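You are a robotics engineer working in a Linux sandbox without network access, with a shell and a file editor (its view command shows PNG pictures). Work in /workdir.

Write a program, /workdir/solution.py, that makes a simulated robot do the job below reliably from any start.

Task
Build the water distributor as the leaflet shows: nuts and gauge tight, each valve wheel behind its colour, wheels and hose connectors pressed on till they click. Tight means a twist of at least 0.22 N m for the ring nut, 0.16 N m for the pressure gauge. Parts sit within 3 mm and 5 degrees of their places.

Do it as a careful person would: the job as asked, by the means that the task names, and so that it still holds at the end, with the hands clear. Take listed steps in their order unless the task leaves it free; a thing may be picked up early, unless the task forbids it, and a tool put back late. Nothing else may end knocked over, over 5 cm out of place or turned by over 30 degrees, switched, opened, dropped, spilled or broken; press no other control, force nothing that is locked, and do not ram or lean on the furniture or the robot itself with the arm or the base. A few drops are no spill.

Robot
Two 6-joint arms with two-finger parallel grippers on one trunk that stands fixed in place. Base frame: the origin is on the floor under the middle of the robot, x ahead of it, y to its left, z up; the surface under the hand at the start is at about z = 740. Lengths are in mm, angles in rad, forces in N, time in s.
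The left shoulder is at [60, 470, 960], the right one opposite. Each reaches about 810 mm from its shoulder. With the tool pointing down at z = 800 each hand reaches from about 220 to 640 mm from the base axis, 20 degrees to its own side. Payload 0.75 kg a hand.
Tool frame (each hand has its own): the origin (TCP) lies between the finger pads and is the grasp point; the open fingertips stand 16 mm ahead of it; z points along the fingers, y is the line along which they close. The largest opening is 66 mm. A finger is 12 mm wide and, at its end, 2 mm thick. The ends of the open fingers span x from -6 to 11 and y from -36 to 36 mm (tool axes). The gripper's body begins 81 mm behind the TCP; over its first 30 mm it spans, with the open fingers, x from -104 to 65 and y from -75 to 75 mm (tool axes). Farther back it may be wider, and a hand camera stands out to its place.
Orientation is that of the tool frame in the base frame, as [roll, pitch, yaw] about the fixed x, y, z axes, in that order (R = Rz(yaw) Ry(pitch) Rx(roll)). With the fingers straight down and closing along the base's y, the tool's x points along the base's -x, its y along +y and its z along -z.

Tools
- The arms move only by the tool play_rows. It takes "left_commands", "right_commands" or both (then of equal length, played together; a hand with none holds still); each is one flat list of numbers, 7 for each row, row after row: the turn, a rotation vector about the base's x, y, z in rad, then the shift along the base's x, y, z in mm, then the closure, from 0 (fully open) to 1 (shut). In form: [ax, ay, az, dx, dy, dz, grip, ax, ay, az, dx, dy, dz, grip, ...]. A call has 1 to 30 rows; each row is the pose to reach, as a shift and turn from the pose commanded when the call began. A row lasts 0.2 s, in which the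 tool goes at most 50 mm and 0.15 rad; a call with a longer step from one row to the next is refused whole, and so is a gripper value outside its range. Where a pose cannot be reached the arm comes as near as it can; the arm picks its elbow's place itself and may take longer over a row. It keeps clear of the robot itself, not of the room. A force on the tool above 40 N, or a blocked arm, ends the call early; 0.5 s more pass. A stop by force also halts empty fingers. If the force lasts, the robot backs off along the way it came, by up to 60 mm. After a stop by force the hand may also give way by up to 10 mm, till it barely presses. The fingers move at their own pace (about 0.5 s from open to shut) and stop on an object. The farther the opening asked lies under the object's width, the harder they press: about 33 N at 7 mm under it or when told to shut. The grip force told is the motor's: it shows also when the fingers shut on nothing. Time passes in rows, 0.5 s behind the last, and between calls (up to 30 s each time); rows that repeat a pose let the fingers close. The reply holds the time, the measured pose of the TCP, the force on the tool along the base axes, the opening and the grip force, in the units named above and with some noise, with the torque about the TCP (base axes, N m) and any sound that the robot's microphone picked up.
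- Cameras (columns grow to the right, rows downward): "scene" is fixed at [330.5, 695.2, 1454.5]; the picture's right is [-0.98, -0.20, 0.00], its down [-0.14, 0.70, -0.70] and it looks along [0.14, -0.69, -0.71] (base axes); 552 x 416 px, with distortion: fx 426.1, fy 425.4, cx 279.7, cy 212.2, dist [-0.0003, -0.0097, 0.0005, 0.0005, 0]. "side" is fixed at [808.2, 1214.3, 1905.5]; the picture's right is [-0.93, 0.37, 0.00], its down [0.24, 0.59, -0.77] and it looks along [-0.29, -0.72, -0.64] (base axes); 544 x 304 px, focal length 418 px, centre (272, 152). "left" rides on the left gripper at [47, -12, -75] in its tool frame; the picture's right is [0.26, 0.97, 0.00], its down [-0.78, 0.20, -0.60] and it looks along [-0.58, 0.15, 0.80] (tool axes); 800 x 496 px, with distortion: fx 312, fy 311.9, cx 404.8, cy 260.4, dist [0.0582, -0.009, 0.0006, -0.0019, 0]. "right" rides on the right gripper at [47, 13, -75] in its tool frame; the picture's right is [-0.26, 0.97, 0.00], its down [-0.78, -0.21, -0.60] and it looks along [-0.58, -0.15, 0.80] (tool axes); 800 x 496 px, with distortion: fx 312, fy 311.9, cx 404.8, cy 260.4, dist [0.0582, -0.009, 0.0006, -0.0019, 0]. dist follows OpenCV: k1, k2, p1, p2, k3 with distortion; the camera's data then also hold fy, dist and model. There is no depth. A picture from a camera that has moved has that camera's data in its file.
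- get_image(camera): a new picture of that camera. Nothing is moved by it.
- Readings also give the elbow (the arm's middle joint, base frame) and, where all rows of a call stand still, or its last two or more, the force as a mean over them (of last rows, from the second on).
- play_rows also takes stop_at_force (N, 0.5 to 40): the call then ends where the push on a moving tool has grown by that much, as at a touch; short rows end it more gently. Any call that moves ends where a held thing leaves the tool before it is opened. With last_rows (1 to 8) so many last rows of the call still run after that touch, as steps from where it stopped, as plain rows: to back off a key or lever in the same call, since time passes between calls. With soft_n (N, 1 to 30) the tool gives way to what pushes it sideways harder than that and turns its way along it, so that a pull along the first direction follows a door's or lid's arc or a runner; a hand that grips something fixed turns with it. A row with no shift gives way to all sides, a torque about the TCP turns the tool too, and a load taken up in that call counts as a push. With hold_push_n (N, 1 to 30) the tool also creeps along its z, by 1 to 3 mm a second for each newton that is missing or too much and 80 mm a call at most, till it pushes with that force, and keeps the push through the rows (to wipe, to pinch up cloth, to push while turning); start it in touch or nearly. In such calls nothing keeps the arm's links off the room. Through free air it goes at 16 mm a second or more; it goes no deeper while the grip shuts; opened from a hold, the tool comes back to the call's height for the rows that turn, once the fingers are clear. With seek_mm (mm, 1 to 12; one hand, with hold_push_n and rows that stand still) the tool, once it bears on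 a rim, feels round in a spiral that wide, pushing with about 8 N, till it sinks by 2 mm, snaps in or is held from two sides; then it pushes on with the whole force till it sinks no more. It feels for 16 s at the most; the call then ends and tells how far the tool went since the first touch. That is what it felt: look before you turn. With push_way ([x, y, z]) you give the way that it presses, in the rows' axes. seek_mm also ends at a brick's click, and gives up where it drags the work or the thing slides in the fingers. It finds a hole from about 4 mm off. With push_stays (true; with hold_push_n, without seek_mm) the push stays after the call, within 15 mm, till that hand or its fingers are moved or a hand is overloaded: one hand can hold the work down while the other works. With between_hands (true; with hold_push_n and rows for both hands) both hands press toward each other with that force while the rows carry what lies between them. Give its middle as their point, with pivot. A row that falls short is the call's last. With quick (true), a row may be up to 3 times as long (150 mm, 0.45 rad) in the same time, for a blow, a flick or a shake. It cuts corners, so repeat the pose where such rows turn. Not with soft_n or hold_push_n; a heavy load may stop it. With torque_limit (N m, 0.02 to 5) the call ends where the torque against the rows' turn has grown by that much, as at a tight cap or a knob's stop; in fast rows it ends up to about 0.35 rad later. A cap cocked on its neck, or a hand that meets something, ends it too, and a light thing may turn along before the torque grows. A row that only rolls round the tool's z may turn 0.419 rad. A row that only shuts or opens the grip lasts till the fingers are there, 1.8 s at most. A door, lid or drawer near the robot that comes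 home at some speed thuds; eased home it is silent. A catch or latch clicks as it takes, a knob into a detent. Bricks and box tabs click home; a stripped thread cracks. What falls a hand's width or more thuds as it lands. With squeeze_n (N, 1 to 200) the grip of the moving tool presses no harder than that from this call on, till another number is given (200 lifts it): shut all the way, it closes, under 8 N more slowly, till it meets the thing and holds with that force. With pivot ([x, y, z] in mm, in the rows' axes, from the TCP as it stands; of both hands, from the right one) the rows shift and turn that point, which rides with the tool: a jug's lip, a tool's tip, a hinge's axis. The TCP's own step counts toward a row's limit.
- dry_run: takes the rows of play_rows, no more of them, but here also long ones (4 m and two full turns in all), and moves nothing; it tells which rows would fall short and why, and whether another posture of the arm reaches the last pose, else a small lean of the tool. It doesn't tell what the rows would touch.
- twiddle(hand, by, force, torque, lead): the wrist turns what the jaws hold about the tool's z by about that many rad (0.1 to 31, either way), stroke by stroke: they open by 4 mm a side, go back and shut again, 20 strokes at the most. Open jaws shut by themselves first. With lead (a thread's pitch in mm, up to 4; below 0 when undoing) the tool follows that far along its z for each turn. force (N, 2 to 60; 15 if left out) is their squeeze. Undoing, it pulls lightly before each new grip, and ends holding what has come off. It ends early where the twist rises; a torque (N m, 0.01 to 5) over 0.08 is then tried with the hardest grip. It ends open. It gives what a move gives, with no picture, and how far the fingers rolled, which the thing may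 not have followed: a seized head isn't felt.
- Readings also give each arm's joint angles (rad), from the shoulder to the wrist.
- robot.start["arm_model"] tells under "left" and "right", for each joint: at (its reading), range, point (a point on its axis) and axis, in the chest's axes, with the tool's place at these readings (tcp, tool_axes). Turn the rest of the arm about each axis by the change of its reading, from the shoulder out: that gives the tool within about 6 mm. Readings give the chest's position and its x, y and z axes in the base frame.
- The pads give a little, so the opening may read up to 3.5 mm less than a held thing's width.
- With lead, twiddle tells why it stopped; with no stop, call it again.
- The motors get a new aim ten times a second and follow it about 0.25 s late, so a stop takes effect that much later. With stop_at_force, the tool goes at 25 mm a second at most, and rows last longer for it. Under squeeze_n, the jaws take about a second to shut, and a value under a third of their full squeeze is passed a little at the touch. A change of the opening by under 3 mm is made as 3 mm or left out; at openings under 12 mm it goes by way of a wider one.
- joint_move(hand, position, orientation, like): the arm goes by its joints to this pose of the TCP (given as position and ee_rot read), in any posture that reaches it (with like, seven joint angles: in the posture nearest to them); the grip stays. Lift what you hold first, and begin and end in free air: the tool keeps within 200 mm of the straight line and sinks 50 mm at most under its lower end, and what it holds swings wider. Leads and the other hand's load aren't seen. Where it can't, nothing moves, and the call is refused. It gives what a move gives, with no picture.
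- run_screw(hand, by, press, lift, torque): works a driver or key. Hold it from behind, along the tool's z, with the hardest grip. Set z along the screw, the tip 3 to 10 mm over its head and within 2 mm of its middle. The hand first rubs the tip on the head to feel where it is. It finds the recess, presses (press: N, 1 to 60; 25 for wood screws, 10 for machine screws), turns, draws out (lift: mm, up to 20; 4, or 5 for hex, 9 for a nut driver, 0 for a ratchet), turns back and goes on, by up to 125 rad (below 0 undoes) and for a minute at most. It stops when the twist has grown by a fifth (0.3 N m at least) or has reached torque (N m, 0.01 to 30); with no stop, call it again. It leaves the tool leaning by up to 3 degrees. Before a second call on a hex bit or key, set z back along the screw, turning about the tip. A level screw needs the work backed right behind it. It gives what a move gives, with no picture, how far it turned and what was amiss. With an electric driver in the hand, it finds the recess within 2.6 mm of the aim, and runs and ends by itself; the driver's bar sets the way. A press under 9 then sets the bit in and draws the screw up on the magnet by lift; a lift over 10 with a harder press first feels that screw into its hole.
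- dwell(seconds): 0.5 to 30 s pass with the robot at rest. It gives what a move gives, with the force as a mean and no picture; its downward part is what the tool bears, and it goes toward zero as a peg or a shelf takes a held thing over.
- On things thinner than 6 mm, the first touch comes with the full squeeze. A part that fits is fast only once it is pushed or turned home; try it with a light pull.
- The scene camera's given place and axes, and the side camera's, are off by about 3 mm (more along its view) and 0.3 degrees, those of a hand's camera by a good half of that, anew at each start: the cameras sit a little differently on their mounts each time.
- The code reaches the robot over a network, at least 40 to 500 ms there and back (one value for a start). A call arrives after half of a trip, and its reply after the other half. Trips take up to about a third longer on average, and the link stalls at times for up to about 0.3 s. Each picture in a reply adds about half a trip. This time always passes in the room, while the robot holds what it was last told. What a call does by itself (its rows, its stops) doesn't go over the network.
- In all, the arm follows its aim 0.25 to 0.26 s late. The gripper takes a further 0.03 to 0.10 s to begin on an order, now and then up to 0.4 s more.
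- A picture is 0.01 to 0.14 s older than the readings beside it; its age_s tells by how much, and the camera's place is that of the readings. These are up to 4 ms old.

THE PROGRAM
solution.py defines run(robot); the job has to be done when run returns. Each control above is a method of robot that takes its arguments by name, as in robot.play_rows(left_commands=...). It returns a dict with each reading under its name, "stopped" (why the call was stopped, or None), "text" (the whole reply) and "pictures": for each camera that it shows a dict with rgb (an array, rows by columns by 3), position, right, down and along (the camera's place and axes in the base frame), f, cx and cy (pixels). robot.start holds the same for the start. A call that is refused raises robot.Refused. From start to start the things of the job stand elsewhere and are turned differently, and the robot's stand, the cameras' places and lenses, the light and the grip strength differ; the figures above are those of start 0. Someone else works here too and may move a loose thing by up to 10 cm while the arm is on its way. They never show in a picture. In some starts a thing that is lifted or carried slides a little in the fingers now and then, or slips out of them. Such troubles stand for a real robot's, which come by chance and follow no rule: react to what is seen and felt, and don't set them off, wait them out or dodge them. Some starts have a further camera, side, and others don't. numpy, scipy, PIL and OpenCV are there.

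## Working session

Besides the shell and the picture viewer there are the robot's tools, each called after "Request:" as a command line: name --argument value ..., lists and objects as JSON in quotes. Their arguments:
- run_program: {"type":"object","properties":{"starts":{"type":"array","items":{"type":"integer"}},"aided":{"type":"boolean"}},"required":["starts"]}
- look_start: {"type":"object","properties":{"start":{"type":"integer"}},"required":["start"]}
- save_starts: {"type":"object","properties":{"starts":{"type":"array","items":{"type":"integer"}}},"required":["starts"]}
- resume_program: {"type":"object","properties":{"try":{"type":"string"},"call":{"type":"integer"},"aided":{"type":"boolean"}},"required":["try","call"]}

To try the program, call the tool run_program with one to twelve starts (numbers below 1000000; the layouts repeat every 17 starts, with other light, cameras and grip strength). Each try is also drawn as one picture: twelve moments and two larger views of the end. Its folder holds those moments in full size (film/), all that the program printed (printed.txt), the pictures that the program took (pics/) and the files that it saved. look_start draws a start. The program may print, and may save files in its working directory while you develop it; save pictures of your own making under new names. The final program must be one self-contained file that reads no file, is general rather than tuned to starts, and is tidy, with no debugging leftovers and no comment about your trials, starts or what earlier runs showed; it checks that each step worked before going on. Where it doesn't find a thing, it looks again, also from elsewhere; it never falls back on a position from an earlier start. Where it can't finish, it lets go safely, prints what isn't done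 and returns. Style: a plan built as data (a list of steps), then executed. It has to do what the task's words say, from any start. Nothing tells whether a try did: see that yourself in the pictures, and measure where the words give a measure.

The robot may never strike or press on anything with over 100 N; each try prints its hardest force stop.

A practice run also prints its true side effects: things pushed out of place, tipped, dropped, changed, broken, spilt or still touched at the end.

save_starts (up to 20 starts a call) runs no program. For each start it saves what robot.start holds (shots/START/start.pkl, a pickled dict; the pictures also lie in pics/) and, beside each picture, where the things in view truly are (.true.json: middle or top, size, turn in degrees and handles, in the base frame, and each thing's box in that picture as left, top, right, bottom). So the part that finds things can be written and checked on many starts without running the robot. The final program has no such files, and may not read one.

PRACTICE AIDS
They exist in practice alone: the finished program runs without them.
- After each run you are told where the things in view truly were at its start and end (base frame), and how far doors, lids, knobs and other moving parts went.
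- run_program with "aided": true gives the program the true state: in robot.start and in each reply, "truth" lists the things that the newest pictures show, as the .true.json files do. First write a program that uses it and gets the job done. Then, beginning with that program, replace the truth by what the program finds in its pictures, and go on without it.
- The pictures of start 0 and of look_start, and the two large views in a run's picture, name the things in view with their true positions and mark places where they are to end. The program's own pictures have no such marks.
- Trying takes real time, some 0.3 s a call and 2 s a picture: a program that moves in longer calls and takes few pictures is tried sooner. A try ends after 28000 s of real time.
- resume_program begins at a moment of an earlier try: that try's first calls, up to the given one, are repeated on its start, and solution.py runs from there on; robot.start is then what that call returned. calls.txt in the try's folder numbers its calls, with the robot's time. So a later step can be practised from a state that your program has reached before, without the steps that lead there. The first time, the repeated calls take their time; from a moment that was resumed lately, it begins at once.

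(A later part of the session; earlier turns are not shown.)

```bash
cd /workdir; cat src/35_find.py src/40_room.py src/45_route.py
```

```text
# ---------------------------------------------------------------- finding things

MISTAKEN = {TOP: [OTHER], BRASS: [WOOD, OTHER, YELLOW], GREEN: [BLACK], BLACK: [STEEL], WHITE: [TOP, STEEL], RED: [OTHER],
            YELLOW: [BRASS, WOOD], STEEL: [BLACK, WHITE], WOOD: [BRASS, TOP, OTHER, BLACK]}
ODDS = np.log([[0.8 if seen == real else 0.12 if seen in MISTAKEN.get(real, []) else 0.015 for seen in range(12)] for real in range(12)])
ODDS[WHITE, TOP] = ODDS[BRASS, WOOD] = ODDS[BLACK, STEEL] = np.log(0.4)
PLAUSIBLE = ODDS > -3
TILTS = {"insert": (0, 104), "nut": (0, 90, 180), "gauge": (0, 90, 180, 50), "connector": (0, 94, 180),
         **{f"{name} wheel": (0, 90, 180) for name in COLOURS}}
STEP = 4.0
GRID = np.stack(np.broadcast_arrays(*np.mgrid[190:880:STEP, -660:660:STEP], TABLE), -1)


def best_views(views, point, others, count):
    """The views that show a place best: near, unhidden and from different sides."""
    around = point + 12 * np.array([[0, 0, 0], X, -X, Y, -Y])
    rated = []
    for view in views:
        clear, far = view.shows(around), np.linalg.norm(around - view.C, axis=1)
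        if clear.sum() >= 3 and far[0] < 620:
            clear &= cast(others, view.C, unit(around - view.C))[0] > far - 20
            rated += [[clear.mean() ** 2 / far[0], view, unit(point - view.C)]] * int(clear.sum() >= 3)
    chosen = []
    while rated and len(chosen) < count:
        _, view, sight = rated.pop(int(np.argmax([r[0] for r in rated])))
        chosen.append(view)
        for r in rated:
            r[0] *= min(1.0, 0.3 + angle(sight, r[2]) / 50)
    return chosen


class Patch:
    """What some views show around a place, and what they would show with only the other things there."""

    def __init__(self, views, point, radius, others):
        disc = np.mgrid[-1:1:27j, -1:1:27j].reshape(2, -1).T
        disc = radius * disc[np.hypot(*disc.T) <= 1]
        self.sights = []
        for view in views:
            points = point + disc @ align(Z, view.C - point)[:, :2].T
            seen = view.stuff_at(points)
            rays, seen = unit(points - view.C)[seen != HIDDEN], seen[seen != HIDDEN]
            far, stuff, _ = cast(others, view.C, rays)
            self.sights.append((view.C, rays, seen, far, np.where(stuff == HIDDEN, ODDS[WHITE, seen], ODDS[stuff, seen])))

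    def weigh(self, thing):
        """How much better the views are explained with the thing, and on what share of it they agree with it."""
        gain, agree = 0.0, [np.zeros(1)]
        for origin, rays, seen, behind, odds in self.sights:
            far, stuff, index = cast([thing], origin, rays)
            met = (index == 0) & (far < behind)
            gain += (ODDS[stuff, seen] - odds)[met].sum()
            agree.append(PLAUSIBLE[stuff, seen][met])
        return gain / max(len(self.sights), 1), float(np.concatenate(agree).mean())

    def centre(self, thing):
        """Slide a thing to where it explains the views best."""
        for shift in (4 * X, 4 * Y, 3 * X, 3 * Y, 1.5 * X, 1.5 * Y):
            thing.p = max((thing.p + k * shift for k in (0, 1, -1)), key=lambda p: self.weigh(Thing(thing.kind, p, thing.R))[0])


def share_maps(views, height, judge):
    """For each place at a height over the table and each question: the share of the views that say yes, and how many can tell."""
    points = (GRID + height * Z).reshape(-1, 3)
    votes = np.zeros((2, 2, len(points)))
    for view in views:
        near = np.flatnonzero(np.linalg.norm(points - view.C, axis=1) < 600)
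        seen = view.stuff_at(points[near])
        near, seen = near[seen != HIDDEN], seen[seen != HIDDEN]
        for k, (says, can) in enumerate(judge(view, points[near], seen)):
            votes[k, 0, near] += says & can
            votes[k, 1, near] += can
    return [(yes / np.maximum(count, 1.5), count) for yes, count in votes.reshape(2, 2, *GRID.shape[:2])]


def odd_maps(views, known):
    """Where the views show something that is neither the table nor a known thing: with and without white, which may be glare."""
    def judge(view, points, seen):
        far, stuff, _ = cast(known, view.C, unit(points - view.C))
        odd, can = ~PLAUSIBLE[stuff, seen], (stuff != HIDDEN) & (far > np.linalg.norm(points - view.C, axis=1))
        return (odd, can), (odd & (seen != WHITE), can)
    return share_maps(views, 12, judge)


def find_by_section(thing, views, known, height, stuffs):
    """Place a big thing where its cross-section at a height matches the views best. Returns the share of its edges seen."""
    share = share_maps(views, height, lambda view, points, seen: [(np.isin(seen, stuffs), True)])[0][0].astype(np.float32)
    points = np.stack(np.broadcast_arrays(*np.mgrid[-52:53, -52:53] * STEP, height), -1)
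    section = np.float32(thing.distance(points.reshape(-1, 3)) < 0).reshape(points.shape[:2])
    section -= ndimage.gaussian_filter(section, 4)
    matches = []
    for yaw in range(0, 360, 2):
        kernel = cv2.warpAffine(section, cv2.getRotationMatrix2D((52, 52), yaw, 1), section.shape)
        _, score, _, (column, row) = cv2.minMaxLoc(cv2.filter2D(share, -1, kernel, borderType=cv2.BORDER_CONSTANT))
        matches.append((score, yaw, row, column))
    _, yaw, row, column = max(matches)
    thing.p, thing.R = GRID[row, column].copy(), turn(rad(yaw) * Z)
    near = {view: 0 for along in (-0.7, 0, 0.7) for view in best_views(views, thing.at([along * thing.solids[0].size, 0, height]), known, 3)}
    return fit(thing, list(near), known, [8, 8, 3, 0.4, 0.4, 2], thing.R, (8, 4, 2.5))


def find_distributor(views, known):
    """The distributor, with the colours of its tags; None if it is not seen."""
    thing = Thing("distributor", np.zeros(3), np.eye(3), distributor_shape([WHITE] * 4))
    if find_by_section(thing, views, known, 33, [GREEN, BRASS]) < 0.6:
        return None
    tags = np.array([[thing.at([u + du, -49 + dv, 8]) for du in (-14, 0, 14) for dv in (-4, 4)] for u in OUTLETS])
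    seen = np.concatenate([view.stuff_at(tags) for view in views], 1)
    order = max(itertools.permutations(COLOURS), key=lambda names: sum((row == COLOURS[n]).sum() for row, n in zip(seen, names)))
    thing.solids, thing.notes["tags"] = distributor_shape([COLOURS[name] for name in order]), order
    return thing


def find_rack(views, known):
    thing = Thing("rack", np.zeros(3), np.eye(3))
    return thing if find_by_section(thing, views, known, 14, [WOOD]) > 0.5 else None


def find_leaflet(points, views):
    """The leaning white board that carries most of the points seen; None if there is none."""
    points = points[(points[:, 2] > TABLE + 25) & (points[:, 0] > 450)]
    if len(points) < 30:
        return None
    a, b, c = points[np.random.default_rng(0).integers(len(points), size=(3, 300))]
    normals = unit(np.cross(b - a, c - a))
    on = (np.abs(dot(points - a[:, None], normals[:, None])) < 4) & (np.abs(np.abs(normals[:, 2:]) - 0.5) < 0.3)
    points = points[on[on.sum(1).argmax()]]
    if len(points) < 30:
        return None
    middle = points.mean(0)
    normal = np.linalg.svd(points - middle, full_matrices=False)[2][2]
    normal = normal * np.sign(normal[2])
    across = unit(np.cross(Z, normal))
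    R = np.stack([across, np.cross(normal, across), normal], 1)
    foot = middle + (TABLE - middle[2]) / R[2, 1] * R[:, 1]
    sheet = np.stack(np.broadcast_arrays(*np.mgrid[-360:360:4, 10:300:6], 0), -1) @ R.T + foot
    seen = np.array([view.stuff_at(sheet) for view in views])
    white = (seen == WHITE).sum((0, 2)) / np.maximum((seen != HIDDEN).sum((0, 2)), 1)
    centre = 4 * np.convolve(white, np.ones(106), "same").argmax() - 362
    return Thing("leaflet", foot + centre * across, R, [Block((-219, 219), (-4, 315), (-10, 2), HIDDEN, False)])


def resting(kind, point, tilt=0, heading=0):
    """A part that rests with its middle over a point, its top tilted toward a heading."""
    part = Thing(kind, np.zeros(3), turn(rad(heading) * Z) @ turn(rad(tilt) * Y))
    part.p = point - np.r_[part.middle[:2], part.lowest]
    return part


def refit(part, views, others, shift=5.0, rise=0.4):
    """Fit a part that rests on something. Returns the share of its edges that the views show."""
    lying = abs(part.axis[2]) < 0.9
    frame = turn(np.arctan2(part.axis[1], part.axis[0]) * Z)
    return fit(part, views, others, [shift, shift, rise + 0.6 * lying, 0.01, 0.01 + 2.5 * lying, 0.01 + 14 * lying], frame, (8, 4, 2.5))


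def identify(views, point, others, rise):
    """The part that best explains what the views show over a point; None if none does."""
    views = best_views(views, point + 14 * Z, others, 4)
    patch = Patch(views, point + 18 * Z, 42, others)
    kinds = sorted(TILTS, key=lambda kind: -patch.weigh(resting(kind, point))[0])[:2]
    guesses = [max(((patch.weigh(part)[0], part) for part in
                    (resting(kind, point, tilt, heading) for heading in range(0, 360, 30 if tilt % 180 else 360))), key=lambda g: g[0])
               for kind in kinds for tilt in TILTS[kind]]
    guesses.sort(key=lambda g: -g[0])
    found = []
    for gain, part in guesses[:4]:
        if gain > 0.65 * guesses[0][0] - 25 and len(views) >= 2:
            patch.centre(part)
            edges = refit(part, views, others, rise=rise)
            gain, agree = patch.weigh(part)
            part.notes.update(edges=edges, agree=agree)
            if edges > 0.5 and agree > min(0.7, 1.45 - edges) and gain > 15 and abs(part.lowest - point[2]) < 2.5 + rise:
                found.append((gain * edges * (1.1 if part.axis[2] > 0.9 else 1), part))
    return max(found, key=lambda f: f[0], default=(0, None))[1]


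def blobs(odd, count):
    """The middles of the spots that stand out of a map, the clearest first."""
    sharp = ndimage.gaussian_filter(odd, 1.6)
    peak = sharp - ndimage.gaussian_filter(odd, 9)
    seeds = np.argwhere((peak == ndimage.maximum_filter(peak, 7)) & (peak > 0.2) & (sharp > 0.3) & (count >= 2))
    for seed in sorted(map(tuple, seeds), key=lambda seed: -peak[seed])[:35]:
        point = GRID[seed]
        for _ in range(3):
            weight = np.maximum(odd - 0.6 * sharp[seed], 0) * (np.linalg.norm(GRID - point, axis=2) < 24)
            point = np.average(GRID.reshape(-1, 3), 0, weight.ravel() + 1e-12)
        yield point


def find_parts(views, known, rise=0.4):
    """All parts that the views show besides the known things, and the map of places seen to be free."""
    maps, parts, tried = odd_maps(views, known), [], [np.zeros(3)]
    for point in itertools.chain(*(blobs(*layer) for layer in maps)):
        if np.linalg.norm(tried - point, axis=1).min() > 3 and all(thing.distance(point[None] + 12 * Z)[0] > 6 for thing in known + parts):
            tried.append(point)
            floor = point + 99 * Z - cast(known[:1], point + 99 * Z, -Z[None])[0] * Z
            parts += filter(None, [identify(views, floor if floor[2] < TABLE + 9 else point, known + parts, rise)])
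    return parts, (ndimage.gaussian_filter(maps[1][0], 1.6) < 0.4) & (maps[1][1] >= 2)
# ---------------------------------------------------------------- room to move

CELL = 2.0
CORNER = np.array([130.0, -720.0])
CELLS = (390, 720)
RINGS = (0, 1, 2, 3, 5, 8)


def skin(corners, gap):
    """Points about `gap` apart on the surface of the convex hull of some corners."""
    points = []
    for a, b, c in corners[ConvexHull(corners).simplices]:
        n = int(max(norm(b - a), norm(c - a), norm(c - b)) / gap * 2) + 1
        points += [a + (i * (b - a) + j * (c - a)) / n for i in range(n + 1) for j in range(n + 1 - i)]
    points = np.vstack([corners, points])
    return points[np.union1d(np.unique(np.floor(points / gap), axis=0, return_index=True)[1], np.arange(len(corners)))]


def box(x, y, z):
    return np.array(list(itertools.product(x, y, z)), float)


FINGER = np.vstack([skin(BLADE, 8), skin(KNUCKLE, 10), skin(box((-3, 8), (0, 2.5), (4, 16)), 4)])
BODY = np.vstack([skin(box((-40, 20), (-77, 77), (-115, -72)), 14), skin(box((35, 65), (-34, 34), (-105, -78)), 10),
                  skin(box((-120, -60), (-27, 27), (-148, -88)), 16), skin(box((-45, 45), (-45, 45), (-235, -115)), 32)])


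@functools.cache
def hand_points(*widths):
    """Points on the hand, in the tool's frame, with the fingers at these openings."""
    return np.vstack([BODY] + [(FINGER + [0, width / 2, 0]) * [1, side, 1] for width in widths for side in (1, -1)])


def cell_of(points):
    return tuple(np.clip(np.round((points[..., k] - CORNER[k]) / CELL).astype(int), 0, CELLS[k] - 1) for k in (0, 1))


def cell_places(rows, columns, z):
    return np.stack(np.broadcast_arrays(CORNER[0] + CELL * rows, CORNER[1] + CELL * columns, z), -1)


def footprint(thing):
    """The cells that a thing covers, and its height there."""
    key = thing.p.tobytes() + thing.R.tobytes()
    if thing.notes.get("footprint", [None])[0] != key:
        middles, sizes = np.array([thing.at(s.middle) for s in thing.solids]), np.array([[s.size] for s in thing.solids])
        low, high = cell_of((middles - sizes).min(0)), cell_of((middles + sizes).max(0))
        rows, columns = np.mgrid[low[0]:high[0] + 1, low[1]:high[1] + 1].reshape(2, -1)
        sky = thing.middle + [0.01, 0.01, 3e4]
        rays = unit(cell_places(rows, columns, TABLE) - sky)
        far, _, index = cast([thing], sky, rays)
        met = index == 0
        thing.notes["footprint"] = key, (rows[met], columns[met]), sky[2] + far[met] * rays[met, 2]
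    return thing.notes["footprint"][1:]


class Relief:
    """Height map of some things, which tells how much room points have. What stands right at the place `bare` is left out."""

    def __init__(self, things, bare=None):
        height = np.zeros(CELLS, np.float32)
        for thing in things:
            cells, tops = footprint(thing)
            height[cells] = np.maximum(height[cells], tops)
        if bare is not None:
            cv2.circle(height, [int(i) for i in cell_of(bare)[::-1]], 8, 0, -1)
        self.rings = np.stack([cv2.dilate(height, cv2.getStructuringElement(cv2.MORPH_ELLIPSE, (2 * r + 1,) * 2)) for r in RINGS], -1)

    def open(self):
        return CELL * cv2.distanceTransform(np.uint8(self.rings[..., 0] == 0), cv2.DIST_L2, 5)

    def open_at(self, points):
        """How far places on the table are from the nearest thing."""
        return self.open[cell_of(points)]

    def room(self, points):
        """Distance of points from the things, up to 16 mm."""
        above = np.maximum(points[..., 2:].astype(np.float32) - self.rings[cell_of(points)], 0)
        return np.minimum(np.hypot(above, CELL * np.float32([0, 0.7, 1.5, 2.5, 4, 6.5])).min(-1), 16)

    def clearance(self, p, R, points):
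        """For each pose: the least room of these points of the tool. The fingertips may come close to the table."""
        floor, margin = TABLE - 20 * (points[:, 2] > -15), 3 * (points[:, 2] < -70)
        least = [np.zeros(0)]
        for i in range(0, len(p), 100):
            places = p[i:i + 100, None] + points @ R[i:i + 100].transpose(0, 2, 1)
            places[..., 2] -= margin
            least.append(np.minimum(self.room(places), places[..., 2] - floor).min(1))
        return np.concatenate(least)


# ---------------------------------------------------------------- ways to grip and to pass a part on

PAD = np.array([2.6, 0.0, 9.0])
TIP = box((-3, 8), (0,), (16,))
LEANS = np.arange(-60.0, 61, 4)
HEADINGS = np.arange(0.0, 360, 15)
HOVER = 50.0
GAP = 14.0
HOP = 2.5
NO_WAY = 60.0
GRIPS = {"insert": (29, 13), "nut": (10.5, 35), "gauge": (21, 41), "connector": (19, 31),
         **{f"{name} wheel": (10.5, 33) for name in COLOURS}}
STANCE = np.dtype([("arm", int), ("point", float, 3), ("heading", float), ("lean", float), ("slant", float),
                   ("sweep", float), ("rest", int), ("cost", float), ("total", float)])


def grip_point(part):
    return part.at(GRIPS[part.kind][0] * Z)


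def grip_pose(point, heading, lean):
    """The tool's pose with its pads at a point, or just so much higher that its tips clear the table."""
    R = tool(heading, lean)
    p = point - R @ PAD
    p[..., 2] = np.maximum(p[..., 2], TABLE + 2 - (R[..., 2, :] @ TIP.T).min(-1))
    return p, R


def stances(arms, point, width, relief, headings=HEADINGS):
    """For each arm, heading and lean: what it costs to have the fingers around a point."""
    found = np.zeros((len(arms), len(headings), len(LEANS)), STANCE)
    found["point"], found["heading"], found["lean"], found["cost"] = point, headings[:, None], LEANS, np.inf
    found["slant"], found["rest"] = LEANS, -1
    p, R = grip_pose(point, headings[:, None], LEANS)
    for k, arm in enumerate(arms):
        strain = np.maximum(arm.strain(p, R), arm.strain(p + HOVER * Z, R))
        ok = strain < 0.93
        room = relief.clearance(p[ok], R[ok], hand_points(width, width + GAP))
        found["arm"][k] = k
        found["cost"][k][ok] = np.where(room > 3, 2 * strain[ok] ** 2 + (7 / np.maximum(room, 3)) ** 2, np.inf)
    found["cost"] += (LEANS / 55) ** 2
    return found


def usable(found):
    found = found[np.isfinite(found["cost"])]
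    found["total"] = found["cost"]
    return found


def grasps(arms, part, relief):
    """The ways to take a part where it rests. Their slant is the tool's lean against the part's own axis."""
    tilt, foot = angle(part.axis, Z), np.degrees(np.arctan2(-part.axis[1], -part.axis[0]))
    lying = 20 < tilt < 160
    found = stances(arms, grip_point(part), GRIPS[part.kind][1], relief, foot + np.array([0, 180]) if lying else HEADINGS)
    found["slant"] -= np.array([[tilt], [-tilt]]) if lying else 180 * round(tilt / 180)
    return usable(found)


def rests(arms, kind, spots, tilt, relief, first=0):
    """The ways to set a part down at these spots, or to take it from there. Those that share a resting pose share a number."""
    found = [np.zeros(0, STANCE)]
    for number, spot in enumerate(spots):
        ways = stances(arms, np.r_[spot[:2], grip_point(resting(kind, spot, tilt))[2]], GRIPS[kind][1], relief)
        ways["cost"] += 10 / max(relief.open_at(spot) - 20, 1)
        for sign in (1, -1) if tilt else (1,):
            ways["slant"] = LEANS - sign * tilt
            ways["rest"] = first + 360 * number + (HEADINGS[:, None] + 90 - 90 * sign) % 360 * bool(tilt)
            found.append(usable(ways))
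    return np.concatenate(found)


def strokes(arms, point, width, relief):
    """The ways to turn a part clockwise, each with the sweep that suits it."""
    found = stances(arms, point, width, relief, np.arange(360.0, 0, -5))
    single = found["cost"].copy()
    total = single.copy()
    found["cost"] = np.inf
    for n in range(1, 29):
        total += np.roll(single, -n, 1)
        cost = total / (n + 1) + 160 / (5 * n)
        better = (cost < found["cost"]) & (n >= 6)
        found["cost"][better], found["sweep"][better] = cost[better], 5 * n
    return usable(found)


def onward(places, arm, slant):
    """What each place costs from here on, for a part that this arm holds at this slant. The table takes it a little askew."""
    off = np.abs((places["slant"] - slant + 180) % 360 - 180)
    fits = off <= np.where(places["rest"] < 0, 2.6, 8.6)
    return np.where((places["arm"] == arm) & (fits | (places["rest"] >= 0)), places["total"] + off ** 2 / 32 + NO_WAY * ~fits, np.inf)


def worth(ways, places):
    """What each way to take a part costs, with the best of the places that it leads to."""
    keys, index = np.unique(np.c_[ways["arm"], ways["slant"]], axis=0, return_inverse=True)
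    return ways["cost"] + np.array([onward(places, *key).min(initial=np.inf) for key in keys])[index.ravel()]


def relays(ends, stops):
    """The ends and the stops on the table, each with the cost of the best way from there to an end."""
    stops["total"] = np.inf
    for _ in range(3):
        best = np.full(stops["rest"].max(initial=0) + 1, np.inf)
        np.minimum.at(best, stops["rest"], worth(stops, np.r_[ends, stops]))
        stops["total"] = stops["cost"] + HOP + best[stops["rest"]]
    return np.r_[ends, stops]
```

```bash
cd /workdir; cat src/50_bench.py src/60_hands.py
```

```text
# ---------------------------------------------------------------- looking and travelling

PARK = (270, 420, 960, 0, 0)
SURVEY = [(240, 260, 930, -10, 15), (490, 200, 950, -30, 35), (470, 160, 960, -50, 35), (480, 410, 910, -100, -20),
          (460, 430, 950, -110, -10), (480, 330, 960, -60, -10), (490, 20, 940, -90, 30), (390, 60, 980, -140, -25),
          (360, 220, 960, -80, -35), (340, 210, 960, -120, -40), (290, 290, 1000, -100, -35), (440, -20, 980, -10, 30),
          (430, 60, 920, 40, -15), (440, 260, 960, 10, -25), (490, 380, 890, 90, -40)]
STOCK = {"insert": 4, "nut": 4, "gauge": 1, "connector": 4, **{f"{name} wheel": 1 for name in COLOURS}}


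def station(arm, x, y, z, heading, lean):
    """A pose that is given for the left arm, mirrored for the right one."""
    side = np.sign(arm.shoulder[1])
    return np.array([x, side * y, z]), tool(side * heading, lean)


class Bench:
    """The two arms and what is known of the table."""

    def __init__(self, robot):
        state = dict(robot.start)
        self.arms = [Arm(robot, side, state) for side in ("left", "right")]
        self.base, self.leaflet, self.rack = None, None, None
        self.loose, self.seated = [], {}
        self.top = np.zeros(GRID.shape[:2], np.uint8)
        self.free = self.top > 0
        self.surveys = 0

    def things(self, *without):
        everything = [self.base, self.leaflet, self.rack, *self.seated.values(), *self.loose]
        return [thing for thing in everything if thing and thing not in without]

    def look(self, arm):
        return View(arm, arm.call("get_image", camera=arm.side)["pictures"][arm.side])

    def travel(self, arm, p, R, alone=True):
        """Go through free air by the joints, no higher than the things on the way call for."""
        for other in self.arms:
            if alone and other is not arm:
                self.park(other)
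        arm.parked, arm.trim = False, np.zeros(6)
        relief = Relief(self.things(arm.hold and arm.hold.part))
        points = np.vstack([hand_points(round(arm.width))] + ([arm.hold.points()] if arm.hold else []))
        start, goal, here = arm.motors(), arm.angles(p, R), arm.pose()[0]
        ways = []
        for lift in np.arange(0, 0.5, 0.04)[:, None] * [0, -1, 0, 0, 0, 0]:
            way = arm.arc(start + lift, goal + lift, goal) if lift.any() else arm.arc(goal)
            places, axes = (np.array(part) for part in zip(arm.pose(), *way))
            aside = np.minimum(*(np.linalg.norm((places - end)[:, :2], axis=1) for end in (here, p)))
            room = relief.clearance(places - np.minimum(aside / 3, 12)[:, None] * Z, axes, points)
            ways.append(((room - np.minimum(min(room[0], room[-1]) - 3 + aside / 3, 12)).min(), way))
            if ways[-1][0] >= 0:
                break
        lack, way = max(ways, key=lambda w: w[0])
        if lack < -7:
            raise Trouble("there is no free way for the hand")
        arm.hang()
        reply = arm.follow(way, rest=2)
        if norm(arm.pose()[0] - p) > 20:
            raise Trouble(f"the hand did not arrive ({reply['stopped']})")

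    def park(self, arm):
        if not arm.parked:
            self.travel(arm, *station(arm, *PARK), alone=False)
            arm.parked = True

    def survey(self):
        """Pictures of the whole table with both hands, from other places each time."""
        shift = self.surveys and np.r_[20 * np.cos(2.4 * self.surveys) - 10, 45 * np.sin(2.4 * self.surveys), 0, 0, 0]
        self.surveys += 1
        views = []
        for arm, order in zip(self.arms, (1, -1)):
            arm.fingers(OPENING)
            for place in SURVEY[::order]:
                pose = station(arm, *np.add(place, shift))
                if arm.strain(*pose) < 1:
                    self.travel(arm, *pose)
                    views.append(self.look(arm))
        return views

    def set_up(self):
        """Calibrate the arms on the scene, find the things, and take the table as the level."""
        views = []
        for _ in range(3):
            views = views[-15:] + self.survey()
            points = calibrate(self.arms, views)
            if points is None:
                continue
            for arm in self.arms:
                arm.tint = table_tint([view for view in views if view.arm is arm])
            self.leaflet = find_leaflet(points, views)
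            self.base = self.leaflet and find_distributor(views, [self.leaflet])
            if self.base:
                break
        else:
            raise Trouble("the distributor and the leaflet were not found")
        parts = find_parts(views, self.things(), rise=3)[0]
        self.level(np.array([self.base.p] + [part.p for part in parts if part.axis[2] > 0.99 and part.notes["edges"] > 0.8]), views)
        self.take_stock(views)

    def level(self, feet, views):
        """Tilt and shift the frame so that these points, and the things that stand there, are level at the table's height."""
        middle, weight = feet.mean(0), np.ones(len(feet))
        A = np.c_[feet[:, :2] - middle[:2], weight]
        for _ in range(5):
            slope = np.linalg.solve(A.T * weight @ A + np.diag([2e3, 2e3, 0]), A.T * weight @ feet[:, 2])
            weight = 1 / (1 + ((A @ slope - feet[:, 2]) / 0.7) ** 2)
        tilt = align([-slope[0], -slope[1], 1], Z)
        shift = np.r_[middle[:2], TABLE] - tilt @ np.r_[middle[:2], slope[2]]
        for arm in self.arms:
            arm.stand = shift, tilt
        for view in views:
            view.locate()
        for thing in self.things():
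            thing.p, thing.R = tilt @ thing.p + shift, tilt @ thing.R

    def move_base(self, p, R):
        """Note a new pose of the distributor, with all that sits on it."""
        spin, origin = R @ self.base.R.T, self.base.p
        for thing in [self.base, *self.seated.values()]:
            thing.p, thing.R = p + spin @ (thing.p - origin), spin @ thing.R

    def refit_base(self, views, shift=2.0):
        """Follow small shifts of the distributor. Tells whether the views show it there."""
        R = align(self.base.axis, Z) @ self.base.R
        trial = Thing("distributor", np.r_[self.base.p[:2], TABLE], R, self.base.solids)
        edges = fit(trial, views, self.things(self.base), [shift, shift, 0.05, 0.01, 0.01, shift / 4], R, (3 * shift, 2.5))
        if edges > 0.6:
            self.move_base(trial.p, trial.R)
        return edges > 0.6

    def take_stock(self, views):
        """Find all things anew in the views of a survey."""
        self.loose, self.rack = [], None
        if not self.refit_base(views[::2]):
            base = find_distributor(views, [self.leaflet])
            if not base:
                raise Trouble("the distributor is not seen")
            self.move_base(base.p, base.R)
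        for step, part in list(self.seated.items()):
            others = self.things(part)
            if not part.done and Patch(best_views(views, part.middle, others, 4), part.middle, 30, others).weigh(part)[0] < 0:
                del self.seated[step]
        self.rack = find_rack(views, self.things())
        found, self.free = find_parts(views, self.things())
        for part in sorted(found, key=lambda part: -part.notes["edges"]):
            known = sum(thing.kind == part.kind for thing in self.things())
            if part.notes["edges"] > (0.8 if known >= STOCK[part.kind] else 0.6):
                self.loose.append(part)
        sure = [thing.p for thing in self.loose if thing.notes["edges"] > 0.8] + [self.base.at(x * X) for x in (-170, 170)]
        cells = np.round((np.array(sure) - GRID[0, 0])[:, 1::-1] / STEP).astype(np.int32)
        cv2.fillConvexPoly(self.top, cv2.convexHull(np.vstack([cells, np.argwhere(self.top)[:, ::-1].astype(np.int32)])), 1)

    def spots(self, relief, count=12):
        """Free places on the table that the arms reach well; first those that both reach."""
        points = GRID[self.free & (self.top > 0)]
        reach = np.sort([np.linalg.norm((points - arm.shoulder)[:, :2], axis=1) for arm in self.arms], 0)
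        room = relief.open_at(points)
        rating = np.minimum(room, 60) - np.maximum(reach[1] - 560, 0) / 5
        rating[(room < 30) | (reach[0] > 630)] = -np.inf
        chosen = []
        while len(chosen) < count and np.isfinite(rating.max(initial=-np.inf)):
            chosen.append(points[rating.argmax()])
            rating[np.linalg.norm(points - chosen[-1], axis=1) < 45 + 6 * len(chosen)] = -np.inf
        return chosen
# ---------------------------------------------------------------- taking, carrying and setting down


class Hold:
    """A part between the pads, which centre and square it: its place and axes in the tool's frame."""

    def __init__(self, arm, part):
        self.arm, self.part = arm, part
        self.note(*arm.pose())
        pinch = self.pinch * [1, 0, 1]
        self.R = align(self.R[:, 2], self.R[:, 2] * [1, 0, 1]) @ self.R
        self.p += pinch - self.pinch

    def note(self, p, R):
        self.p, self.R = R.T @ (self.part.p - p), R.T @ self.part.R

    def where(self):
        p, R = self.arm.pose()
        self.part.p, self.part.R = p + R @ self.p, R @ self.R
        return self.part.p

    @property
    def pinch(self):
        return self.p + GRIPS[self.part.kind][0] * self.R[:, 2]

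    @property
    def slant(self):
        return float(np.degrees(np.arctan2(-self.R[0, 2], -self.R[2, 2])))

    @property
    def lost(self):
        return self.arm.width < GRIPS[self.part.kind][1] / 3

    def points(self):
        solid, around = self.part.solids[0], rad(np.arange(0, 360, 45))[:, None]
        return np.stack(np.broadcast_arrays(solid.r * np.cos(around), solid.r * np.sin(around), solid.z), -1).reshape(-1, 3) @ self.R.T + self.p

    def upright(self, origin, heading):
        """The tool's pose that holds the part upright with its foot at a point."""
        R = tool(heading, self.slant)
        R = align(R @ self.R[:, 2], Z) @ R
        return origin - R @ self.p, R


def in_fingers(part, view, others):
    """A held part as a view shows it: it may have swung between the pads, and slid along its axis."""
    def moved(swing, slide=0.0):
        R = turn(rad(swing) * view.tool[:, 1]) @ part.R
        return Thing(part.kind, grip_point(part) + (slide - GRIPS[part.kind][0]) * R[:, 2], R)

    swings, slides = np.arange(-24, 25, 1.5), np.arange(-10, 7.1, 0.5)
    match = np.array([edge_match(view, guess, others, slides[:, None] * guess.axis) for guess in map(moved, swings)])
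    match *= 1 - 0.03 * np.log1p((swings[:, None] / 3) ** 2) - 0.03 * np.log1p((slides / 1.5) ** 2)
    peaks = ndimage.label(match >= 0.95 * match.max())[0]
    row, column = ndimage.center_of_mass(match - 0.94 * match.max(), peaks, peaks.flat[match.argmax()])
    return moved(np.interp(row, range(len(swings)), swings), np.interp(column, range(len(slides)), slides))


class Hands(Bench):
    """Moves parts about."""

    def hover(self, way, alone=True):
        """Bring the open hand over the place of a grip, and look."""
        arm = self.arms[way["arm"]]
        p, R = grip_pose(way["point"], way["heading"], way["lean"])
        if arm.width < OPENING - 3:
            arm.fingers(OPENING)
        self.travel(arm, p + (HOVER - max(way["lean"], 0) / 4) * Z, R, alone)
        return arm, self.look(arm)

    def descend(self, arm, p, R):
        height = arm.pose()[0][2] - p[2]
        arm.follow([(p + share * height * Z, R) for share in (1, 0.9, 0.7, 0.45, 0.25, 0.12, 0.05, 0.02, 0)])
        if norm(arm.pose()[0] - p) < (7 if arm.read("ft_force")[2] > 7 else 13):
            arm.settle(p, R)
        if norm(arm.pose()[0] - p) > 4.5:
            raise Trouble("the hand met something on its way down")

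    def rise(self, arm, height=HOVER - 5):
        p, R = arm.pose()
        arm.hang()
        arm.follow([(p + share * height * Z, R) for share in (0.05, 0.15, 0.35, 0.6, 0.85, 1)])

    def pinch(self, arm, width):
        """Shut the fingers. Tells whether they hold something of this width; if not, they open again."""
        arm.fingers(0)
        if abs(arm.width - width) < 3:
            return True
        arm.fingers(max(arm.width, width) + GAP)
        return False

    def let_go(self, arm):
        """Take the load off the fingers, then open them."""
        arm.play([arm.pose()])
        arm.fingers(arm.width + GAP)
        arm.hang()
        arm.hold = None

    def pick(self, part, way):
        others, width, heading = self.things(part), GRIPS[part.kind][1], way["heading"]
        for _ in range(3):
            arm, view = self.hover(way)
            if refit(part, [view], others, rise=0.1) < 0.55 or Patch([view], part.middle, 30, others).weigh(part)[1] < 0.6:
                raise Trouble(f"the {part.kind} is not where it was")
            if abs(part.axis[2]) < 0.9:
                heading += (np.degrees(np.arctan2(part.axis[1], part.axis[0])) - heading + 90) % 180 - 90
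            arm.fingers(width + GAP)
            self.descend(arm, *grip_pose(grip_point(part), heading, way["lean"]))
            arm.hold = Hold(arm, part) if self.pinch(arm, width) else None
            self.rise(arm)
            if arm.hold:
                return arm
        raise Trouble(f"the fingers do not get hold of the {part.kind}")

    def measure(self, arm):
        """See how the part sits in the fingers now."""
        hold, view = arm.hold, self.look(arm)
        hold.where()
        if hold.lost:
            raise Trouble(f"the {hold.part.kind} slipped out")
        others = self.things(hold.part)
        seen = in_fingers(hold.part, view, others)
        if Patch([view], seen.middle, 30, others).weigh(seen)[1] < 0.6:
            raise Trouble(f"the {hold.part.kind} is not seen in the fingers")
        hold.part.p, hold.part.R = seen.p, seen.R
        hold.note(view.p, view.tool)
        return view

    def carry(self, arm, places):
        """Take the held part to the best of these places. On the table it is set down; over a seat it stays in the hand."""
        hold = arm.hold
        for _ in range(3):
            slant = hold.slant
            cost = onward(places, self.arms.index(arm), slant)
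            if not np.isfinite(cost.min(initial=np.inf)):
                raise Trouble(f"the {hold.part.kind} sits askew in the fingers")
            place = places[cost.argmin()]
            R = tool(place["heading"], slant if place["rest"] < 0 else place["lean"])
            self.travel(arm, place["point"] + (HOVER - 5) * Z - R @ hold.pinch, R)
            view = self.measure(arm)
            if abs(hold.slant - slant) < 5:
                break
        if place["rest"] >= 0:
            self.set_down(arm, place["point"], R)
        elif not self.refit_base([view]):
            raise Trouble("the distributor is not where it was")
        return place

    def set_down(self, arm, point, R):
        hold, part = arm.hold, arm.hold.part
        lowest = (np.r_[hold.points(), TIP + Z] @ R[2]).min()
        self.descend(arm, np.r_[(point - R @ hold.pinch)[:2], TABLE + 0.3 - lowest], R)
        hold.where()
        self.let_go(arm)
        tilt = min(TILTS[part.kind], key=lambda tilt: abs(tilt - angle(part.axis, Z)))
        rest = resting(part.kind, np.r_[(part.middle if tilt else part.p)[:2], TABLE], tilt, np.degrees(np.arctan2(part.axis[1], part.axis[0])))
        part.p, part.R = rest.p, rest.R
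        self.rise(arm)

    def choose(self, parts, places):
        """The cheapest part to take to these places: its cost, the part, and the grip."""
        best = np.inf, None, None
        for part in parts:
            ways = grasps(self.arms, part, Relief(self.things(part)))
            cost = worth(ways, places) if len(ways) else [np.inf]
            if min(cost) < best[0]:
                best = min(cost), part, ways[np.argmin(cost)]
        return best

    def fetch(self, kind, ends):
        """Bring a part of some kind over a seat, by way of the table where no one grip serves. Returns the arm and its stance."""
        parts, relief = [part for part in self.loose if part.kind == kind], Relief(self.things())
        if not parts or not len(ends):
            raise Trouble(f"the seat of the {kind} is out of reach" if parts else f"no {kind} is seen")
        places, stops = ends, np.zeros(0, STANCE)
        cost, part, way = self.choose(parts, places)
        for hops, tilt in enumerate(TILTS[kind][:2], 1):
            if cost > ends["cost"].min() + 1 + hops * (HOP + 3):
                stops = np.r_[stops, rests(self.arms, kind, self.spots(relief), tilt, relief, stops["rest"].max(initial=0) + 1)]
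                places = relays(ends, stops)
                cost, part, way = self.choose(parts, places)
        for _ in range(6):
            if cost > NO_WAY:
                break
            arm = self.pick(part, way)
            place = self.carry(arm, places)
            if place["rest"] < 0:
                return arm, place
            cost, part, way = self.choose([part], places)
        raise Trouble(f"no grip takes the {kind} to its seat")

    def rest_places(self, kind, relief):
        """The ways to set a part down on a free place, standing rather than lying."""
        places = np.concatenate([rests(self.arms, kind, self.spots(relief), tilt, relief) for tilt in TILTS[kind][:2]])
        places["total"] += 3 * (places["slant"] != places["lean"])
        return places
```

```bash
cd /workdir; cat src/65_drag.py src/70_build.py src/80_plan.py
```

```text
# ---------------------------------------------------------------- drawing the distributor within reach

EASY_REACH = 650.0
FULL_REACH = 670.0
OUTLINE = np.stack(np.broadcast_arrays(*np.meshgrid(np.linspace(-179, 177, 41), np.linspace(-62, 62, 14)), 0), -1).reshape(-1, 3)


class Mover(Hands):
    """Moves the distributor, where the hands could not turn its nuts."""

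    def farthest(self, p, R):
        """How far the worst thread would be from the nearer shoulder."""
        threads = p + np.array(SOCKETS + [STUD]) @ R.T
        return np.min([np.linalg.norm((threads - arm.shoulder)[:, :2], axis=1) for arm in self.arms], 0).max()

    def better_place(self):
        """A pose for the distributor that is within reach and near, and the loose parts on the way there."""
        base, fixed = self.base, Relief([thing for thing in (self.leaflet, self.rack) if thing])
        middles = np.array([part.middle for part in self.loose]).reshape(-1, 3) * [1, 1, 0] + (TABLE + 4) * Z
        choices = []
        for dx, dy, yaw in itertools.product(range(-90, 1, 6), range(-48, 49, 8), range(-9, 10, 3)):
            p, R = base.p + [dx, dy, 0], turn(rad(yaw) * Z) @ base.R
            if fixed.open_at(p + OUTLINE @ R.T).min() > 12:
                local = np.abs((middles - p) @ R)[:, :2] - [179, 62]
                blocked = np.linalg.norm(np.maximum(local, 0), axis=1) < 27
                cost = max(self.farthest(p, R) - EASY_REACH, 0) + np.hypot(dx, dy) / 4 + abs(yaw) / 2 + 5 * blocked.sum()
                choices.append((cost, p, R, list(itertools.compress(self.loose, blocked))))
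        if not choices:
            raise Trouble("there is no room to draw the distributor near")
        return min(choices, key=lambda choice: choice[0])[1:]

    def shift_aside(self, part, keep_free):
        places = self.rest_places(part.kind, Relief(self.things() + [keep_free]))
        cost, part, way = self.choose([part], places)
        if cost > NO_WAY:
            raise Trouble("a part that is in the way cannot be moved")
        self.carry(self.pick(part, way), places)

    def drag(self, p, R):
        """Hold the outer nipples, and draw them along in turn till the distributor has this pose."""
        holds = []
        for arm in self.arms:
            k = min((0, 3), key=lambda k: norm(self.base.at(NIPPLES[k]) - arm.shoulder))
            start, end = self.base.at(NIPPLES[k] - 9 * Z), p + R @ (NIPPLES[k] - 9 * Z)
            ways = stances([arm], start, 15, Relief(self.things(), start))
            ways["arm"] = self.arms.index(arm)
            ways["cost"] += 3 * arm.strain(*grip_pose(end, ways["heading"], ways["lean"])) ** 4
            ways["cost"] += 2 * np.abs(tool(ways["heading"])[..., 0] @ unit(end - start))
            way = ways.ravel()[ways["cost"].argmin()]
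            if not np.isfinite(way["cost"]):
                raise Trouble("the distributor cannot be gripped")
            self.refit_base([self.hover(way, alone=not holds)[1]])
            start = self.base.at(NIPPLES[k] - 9 * Z)
            arm.fingers(15 + GAP)
            self.descend(arm, *grip_pose(start, way["heading"], way["lean"]))
            if not self.pinch(arm, 15):
                raise Trouble("the fingers miss the nipple")
            holds.append((arm, *arm.pose(), start, end - start, np.zeros(3)))
        count = int(max(norm(hold[4]) for hold in holds) / 6) + 1
        for share in np.minimum(np.arange(1, count + 5) / count, 1):
            for arm, at, axes, _, shift, pull in holds:
                arm.play([(at + share * shift, axes)], force=pull)
                pull += 0.3 * (at + share * shift - arm.pose()[0]) * [1, 1, 0]
                pull *= min(1, 13 / max(norm(pull), 1))
            if min(arm.width for arm in self.arms) < 10:
                break
        before = np.array([hold[3] for hold in holds])
        after = before + [(arm.pose()[0] - at) * [1, 1, 0] for arm, at, *_ in holds]
        for arm in self.arms:
            arm.play([arm.pose()])
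        for arm in self.arms:
            self.let_go(arm)
            self.rise(arm)
            arm.fingers(OPENING)
        spin = align(before[1] - before[0], after[1] - after[0])
        self.move_base(after.mean(0) + spin @ (self.base.p - before.mean(0)), spin @ self.base.R)
        if not self.refit_base([self.look(arm) for arm in self.arms], 3):
            raise Trouble("the distributor did not follow the hands")

    def bring_near(self):
        if self.farthest(self.base.p, self.base.R) > FULL_REACH:
            p, R, blocking = self.better_place()
            if self.farthest(p, R) < self.farthest(self.base.p, self.base.R) - 8:
                for part in blocking:
                    self.shift_aside(part, Thing("distributor", p, R, self.base.solids))
                self.drag(p, R)
# ---------------------------------------------------------------- putting parts on

TURNS = 3.0
FRICTION = 0.12


@dataclass(frozen=True, eq=False)
class Step:
    """A part and its seat. It meets the seat `lip` mm over home and, if it is within `play` mm, sinks on by more than `sinks` mm."""
    kind: str
    name: str
    seat: np.ndarray
    lip: float
    play: float
    sinks: float
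    clicks: bool = False
    pitch: float = 0.0
    twist: float = 0.0


class Builder(Mover):
    """Puts parts on the distributor."""

    def ways_at(self, step, height=None, width=None):
        """The ways to have a hand at a seat: strokes for a part that is screwed on."""
        seat, (grip, across) = self.base.at(step.seat), GRIPS[step.kind]
        relief = Relief(self.things(self.seated.get(step)), seat)
        if step.pitch:
            return strokes(self.arms, seat + grip * Z, across, relief)
        return usable(stances(self.arms, seat + (height or grip) * Z, across if width is None else width, relief))

    def dab(self, arm, point, heading):
        """Lift the held part a little and lower its foot toward a point. Returns how far from it the foot ends."""
        arm.play([arm.hold.upright(point + z * Z, heading) for z in (13, 13, 10, 6, 2, 0)])
        if arm.hold.lost:
            raise Trouble(f"the {arm.hold.part.kind} slipped out")
        return arm.hold.where() - point

    def sink(self, arm, heading, level, goal):
        """If the held part has got under a level, lower it with a light push while it follows. Returns where its foot is."""
        foot = arm.hold.where()
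        while goal < foot[2] < level - 0.9:
            level = foot[2]
            arm.play([arm.hold.upright(foot - z * Z, heading) for z in (2, 4.5)], force=-3 * Z)
            foot = arm.hold.where()
        return foot

    def engage(self, arm, step, heading):
        """Dab the part at its seat till it goes on, each time where the seat is then likeliest to be. Returns its home there."""
        grid = np.stack(np.meshgrid(*[np.arange(-5, 5.01, 0.25)] * 2, [0.0]), -1)[:, :, 0]
        belief = np.exp(-0.5 * dot(grid, grid) / 1.2 ** 2)
        for _ in range(3):
            seat = self.base.at(step.seat)
            lip = level = seat[2] + step.lip
            rims = [lip]
            for gain in (0.8, 0.5):
                arm.learn(gain * self.dab(arm, np.r_[seat[:2], lip + 6], heading))
            for _ in range(10):
                aim = seat + grid.reshape(-1, 3)[ndimage.gaussian_filter(belief, 4).argmax()]
                miss = self.dab(arm, np.r_[aim[:2], level - 5.5], heading)
                goal = np.percentile(rims, 60) - step.sinks
                foot = self.sink(arm, heading, level, goal)
                if foot[2] < goal:
                    return np.r_[foot[:2], seat[2]]
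                rims += [foot[2]] * int(abs(foot[2] - lip) < 3.5)
                level = foot[2] if foot[2] < lip - 3.5 else np.percentile(rims, 60)
                arm.learn(miss * [0.25, 0.25, 0])
                belief *= 1 - 0.9 / (1 + np.exp((np.linalg.norm((grid + seat - foot)[..., :2], axis=-1) - step.play) / 0.2))
            arm.play([arm.hold.upright(np.r_[seat[:2], z], heading) for z in np.linspace(level + 4, lip + 25, 6)], rest=2)
            self.refit_base([self.measure(arm)])
        raise Trouble(f"the {step.kind} does not go on")

    def push(self, arm, p, R):
        """Press down toward a pose, harder and harder, till something clicks or gives no more. Returns the way that is left."""
        for force in (4, 9, 13, 17, 20, 23, 26, 29, 32):
            if arm.clicked or arm.pose()[0][2] < p[2] - 4 or arm.read("ft_force")[2] > 32:
                break
            if arm.play([(p + max(arm.pose()[0][2] - p[2] - 3, -1) * Z, R)], force=-force * Z)["stopped"]:
                break
        return arm.pose()[0][2] - p[2]

    def press_top(self, step, part):
        """Press a part home with the tips of the shut fingers. Returns the arm and how far the part stays over home."""
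        top = part.solids[0].z.max()
        ways = self.ways_at(step, top + 7, 0)
        way = ways[ways["cost"].argmin()]
        arm, view = self.hover(way)
        self.refit_base([view])
        R = tool(way["heading"], way["lean"])
        p = self.base.at(step.seat) + top * Z - R @ [np.clip(2.5 + way["lean"], -3, 8), 0, 16]
        arm.fingers(0)
        self.descend(arm, p + (step.lip + 3) * Z, R)
        arm.clicked = False
        arm.play([(p + z * Z, R) for z in np.linspace(step.lip + 3, 0, 6)])
        proud = self.push(arm, p, R)
        arm.play([arm.pose()])
        self.rise(arm)
        return arm, proud

    def inspect(self, arm, step, part):
        """See that a part is on its seat. Returns about how far it stands over home."""
        arm.fingers(OPENING)
        view = self.look(arm)
        self.refit_base([view])
        seat, others = self.base.at(step.seat), self.things(part)
        patch = Patch([view], seat + 15 * Z, 36, others)
        part.R = np.eye(3)
        part.p = max((seat + z * Z for z in np.arange(0, step.lip, 3)), key=lambda p: patch.weigh(Thing(part.kind, p, part.R))[0] * (1 - norm(p - seat) / 150))
        gain, agree = patch.weigh(part)
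        if gain < 0 or agree < 0.6:
            raise Trouble(f"the {step.kind} is not on its seat")
        return part.p[2] - seat[2]

    def press(self, step, arm, way, home):
        """Press a part home: first in the grip that brought it, then from above."""
        part = self.seated[step]
        for _ in range(4):
            if arm and arm.hold:
                proud = self.push(arm, *arm.hold.upright(home, way["heading"]))
                home = arm.clicked if step.clicks else proud < 0.7
                arm.hold.where()
                self.let_go(arm)
                self.rise(arm)
            else:
                arm, proud = self.press_top(step, part)
                home = arm.clicked or proud < 1.5
            self.inspect(arm, step, part)
            if home:
                part.p = self.base.at(step.seat)
                return
        raise Trouble(f"the {step.kind} does not go home")

    def orbit(self, step, pose, degrees):
        """A pose that is turned clockwise round a seat."""
        axis, spin = self.base.at(step.seat), turn(-rad(degrees) * Z)
        return axis + spin @ (pose[0] - axis), spin @ pose[1]

    def stroke(self, arm, step, sweep):
        """Turn the gripped part along its thread. Tells whether it went freely."""
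        p, R = arm.pose()
        poses = [self.orbit(step, (p - step.pitch * a / 360 * Z, R), a) for a in np.r_[2, np.arange(6.5, sweep - 2, 6.5), sweep]]
        stopped = arm.play(poses, force=-2 * Z, torque_limit=0.3)["stopped"]
        if stopped and "torque" not in stopped:
            raise Trouble(f"the turning was stopped ({stopped})")
        return not stopped

    def tighten(self, arm, step, sweep):
        """Turn the gripped part a few degrees at a time. Tells whether the twist has got well over what is asked."""
        pose, angle, twists = arm.pose(), 0, [0.0]
        while angle < sweep + 6 * (twists[-1] > 0.1):
            angle += 2 if twists[-1] > 0.1 else 4
            arm.play([self.orbit(step, pose, angle)], force=-2 * Z, rest=2)
            twists.append(arm.read("ft_torque")[2] - FRICTION)
            if min(twists[-2] + 0.05, twists[-1]) > step.twist + 0.12 or min(twists[-6:]) > step.twist + 0.03:
                return True
        return False

    def screw(self, step, arm, way, home):
        """Screw a part on stroke by stroke, the last ones slowly, till the twist has risen."""
        part, (grip, width) = self.seated[step], GRIPS[step.kind]
        ways = self.ways_at(step)
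        best = ways[ways["cost"].argmin()]
        turned, free = part.notes.get("turned", 0.0), True

        def start(way):
            return grip_pose(self.base.at(step.seat) + (grip + step.pitch * max(TURNS - turned / 360, 0)) * Z, way["heading"], way["lean"])

        if arm:
            arm.play([arm.hold.upright(home + (TURNS * step.pitch - 1) * Z, way["heading"])], force=-2 * Z)
        while turned < 360 * (TURNS + 1.5):
            if not arm:
                way = best
                arm, view = self.hover(way)
                self.refit_base([view])
                arm.fingers(width + GAP)
                self.descend(arm, *start(way))
            if not arm.hold and not self.pinch(arm, width):
                raise Trouble(f"the fingers miss the {step.kind}")
            left, before = 360 * TURNS - 45 - turned, arm.pose()[1]
            if free and left > 15:
                free = self.stroke(arm, step, min(way["sweep"], left))
            elif self.tighten(arm, step, way["sweep"] if free else 24):
                break
            else:
                free = True
            went = -np.degrees(turn_of(arm.pose()[1] @ before.T)[2])
            part.notes["turned"] = turned = turned + went
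            self.let_go(arm)
            if way["cost"] > best["cost"] + 0.7:
                self.rise(arm)
                arm = None
            else:
                arm.follow([self.orbit(step, start(way), a) for a in [*np.arange(went - 3, 4, -7), 3, 1, 0]])
                arm.settle(*start(way))
        else:
            raise Trouble(f"the {step.kind} does not get tight")
        self.let_go(arm)
        self.rise(arm)
        self.inspect(arm, step, part)
        part.p = self.base.at(step.seat)

    def put_on(self, step):
        arm = way = home = None
        if step.pitch or step.kind == "insert":
            self.bring_near()
        if step not in self.seated:
            arm, way = self.fetch(step.kind, self.ways_at(step))
            arm.clicked = False
            home = self.engage(arm, step, way["heading"])
            self.loose.remove(arm.hold.part)
            self.seated[step] = arm.hold.part
        (self.screw if step.pitch else self.press)(step, arm, way, home)
        self.seated[step].done = True

    def clear_hands(self):
        """Leave what is on its seat, set down what is not, and lift the fingers clear."""
        for arm in self.arms:
            if arm.hold and arm.hold.lost:
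                arm.hold = None
            if not arm.parked and (not arm.hold or arm.hold.part not in self.loose):
                self.let_go(arm)
            if not arm.parked and arm.pose()[0][2] < TABLE + 110:
                self.rise(arm)
            if arm.hold:
                self.carry(arm, self.rest_places(arm.hold.part.kind, Relief(self.things(arm.hold.part))))

    def recover(self):
        """Free the hands and look at everything anew."""
        self.clear_hands()
        self.take_stock(self.survey())

    def achieve(self, step, refusal, tries=6):
        """Do a step; after a mishap, look again and go on from what is seen."""
        for attempt in range(tries):
            try:
                if attempt:
                    self.recover()
                return self.put_on(step)
            except (Trouble, refusal) as trouble:
                print(f"{step.name}: {trouble}")
        raise Trouble(f"{step.name} failed {tries} times")
# ---------------------------------------------------------------- the plan


def plan(tags):
    """The leaflet's steps, in its order."""
    return [
        *(Step("insert", f"insert {k + 1}", socket - 15 * Z, lip=15, play=0.9, sinks=2.8) for k, socket in enumerate(SOCKETS)),
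        *(Step("nut", f"ring nut {k + 1}", socket - 10 * Z, lip=25.5, play=0.9, sinks=17, pitch=2.0, twist=0.22) for k, socket in enumerate(SOCKETS)),
        Step("gauge", "pressure gauge", STUD - 8 * Z, lip=8, play=1.0, sinks=2.3, pitch=1.5, twist=0.16),
        *(Step(f"{tag} wheel", f"{tag} wheel", socket + 16.5 * Z, lip=10.5, play=1.6, sinks=4.5, clicks=True) for tag, socket in zip(tags, SOCKETS)),
        *(Step("connector", f"hose connector {k + 1}", nipple - 21.5 * Z, lip=21.5, play=1.8, sinks=5, clicks=True) for k, nipple in enumerate(NIPPLES)),
    ]


def run(robot):
    builder, steps = Builder(robot), plan(COLOURS)
    try:
        builder.set_up()
        steps = plan(builder.base.notes["tags"])
        for step in steps:
            builder.achieve(step, robot.Refused)
    except (Trouble, robot.Refused) as trouble:
        print(f"Stopped: {trouble}")
    try:
        builder.clear_hands()
        for arm in builder.arms:
            builder.park(arm)
    except (Trouble, robot.Refused) as trouble:
        print(f"The hands are not clear: {trouble}")
    left = [step.name for step in steps if not (step in builder.seated and builder.seated[step].done)]
    print(f"Not done: {', '.join(left)}." if left else "The distributor is built.")
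```

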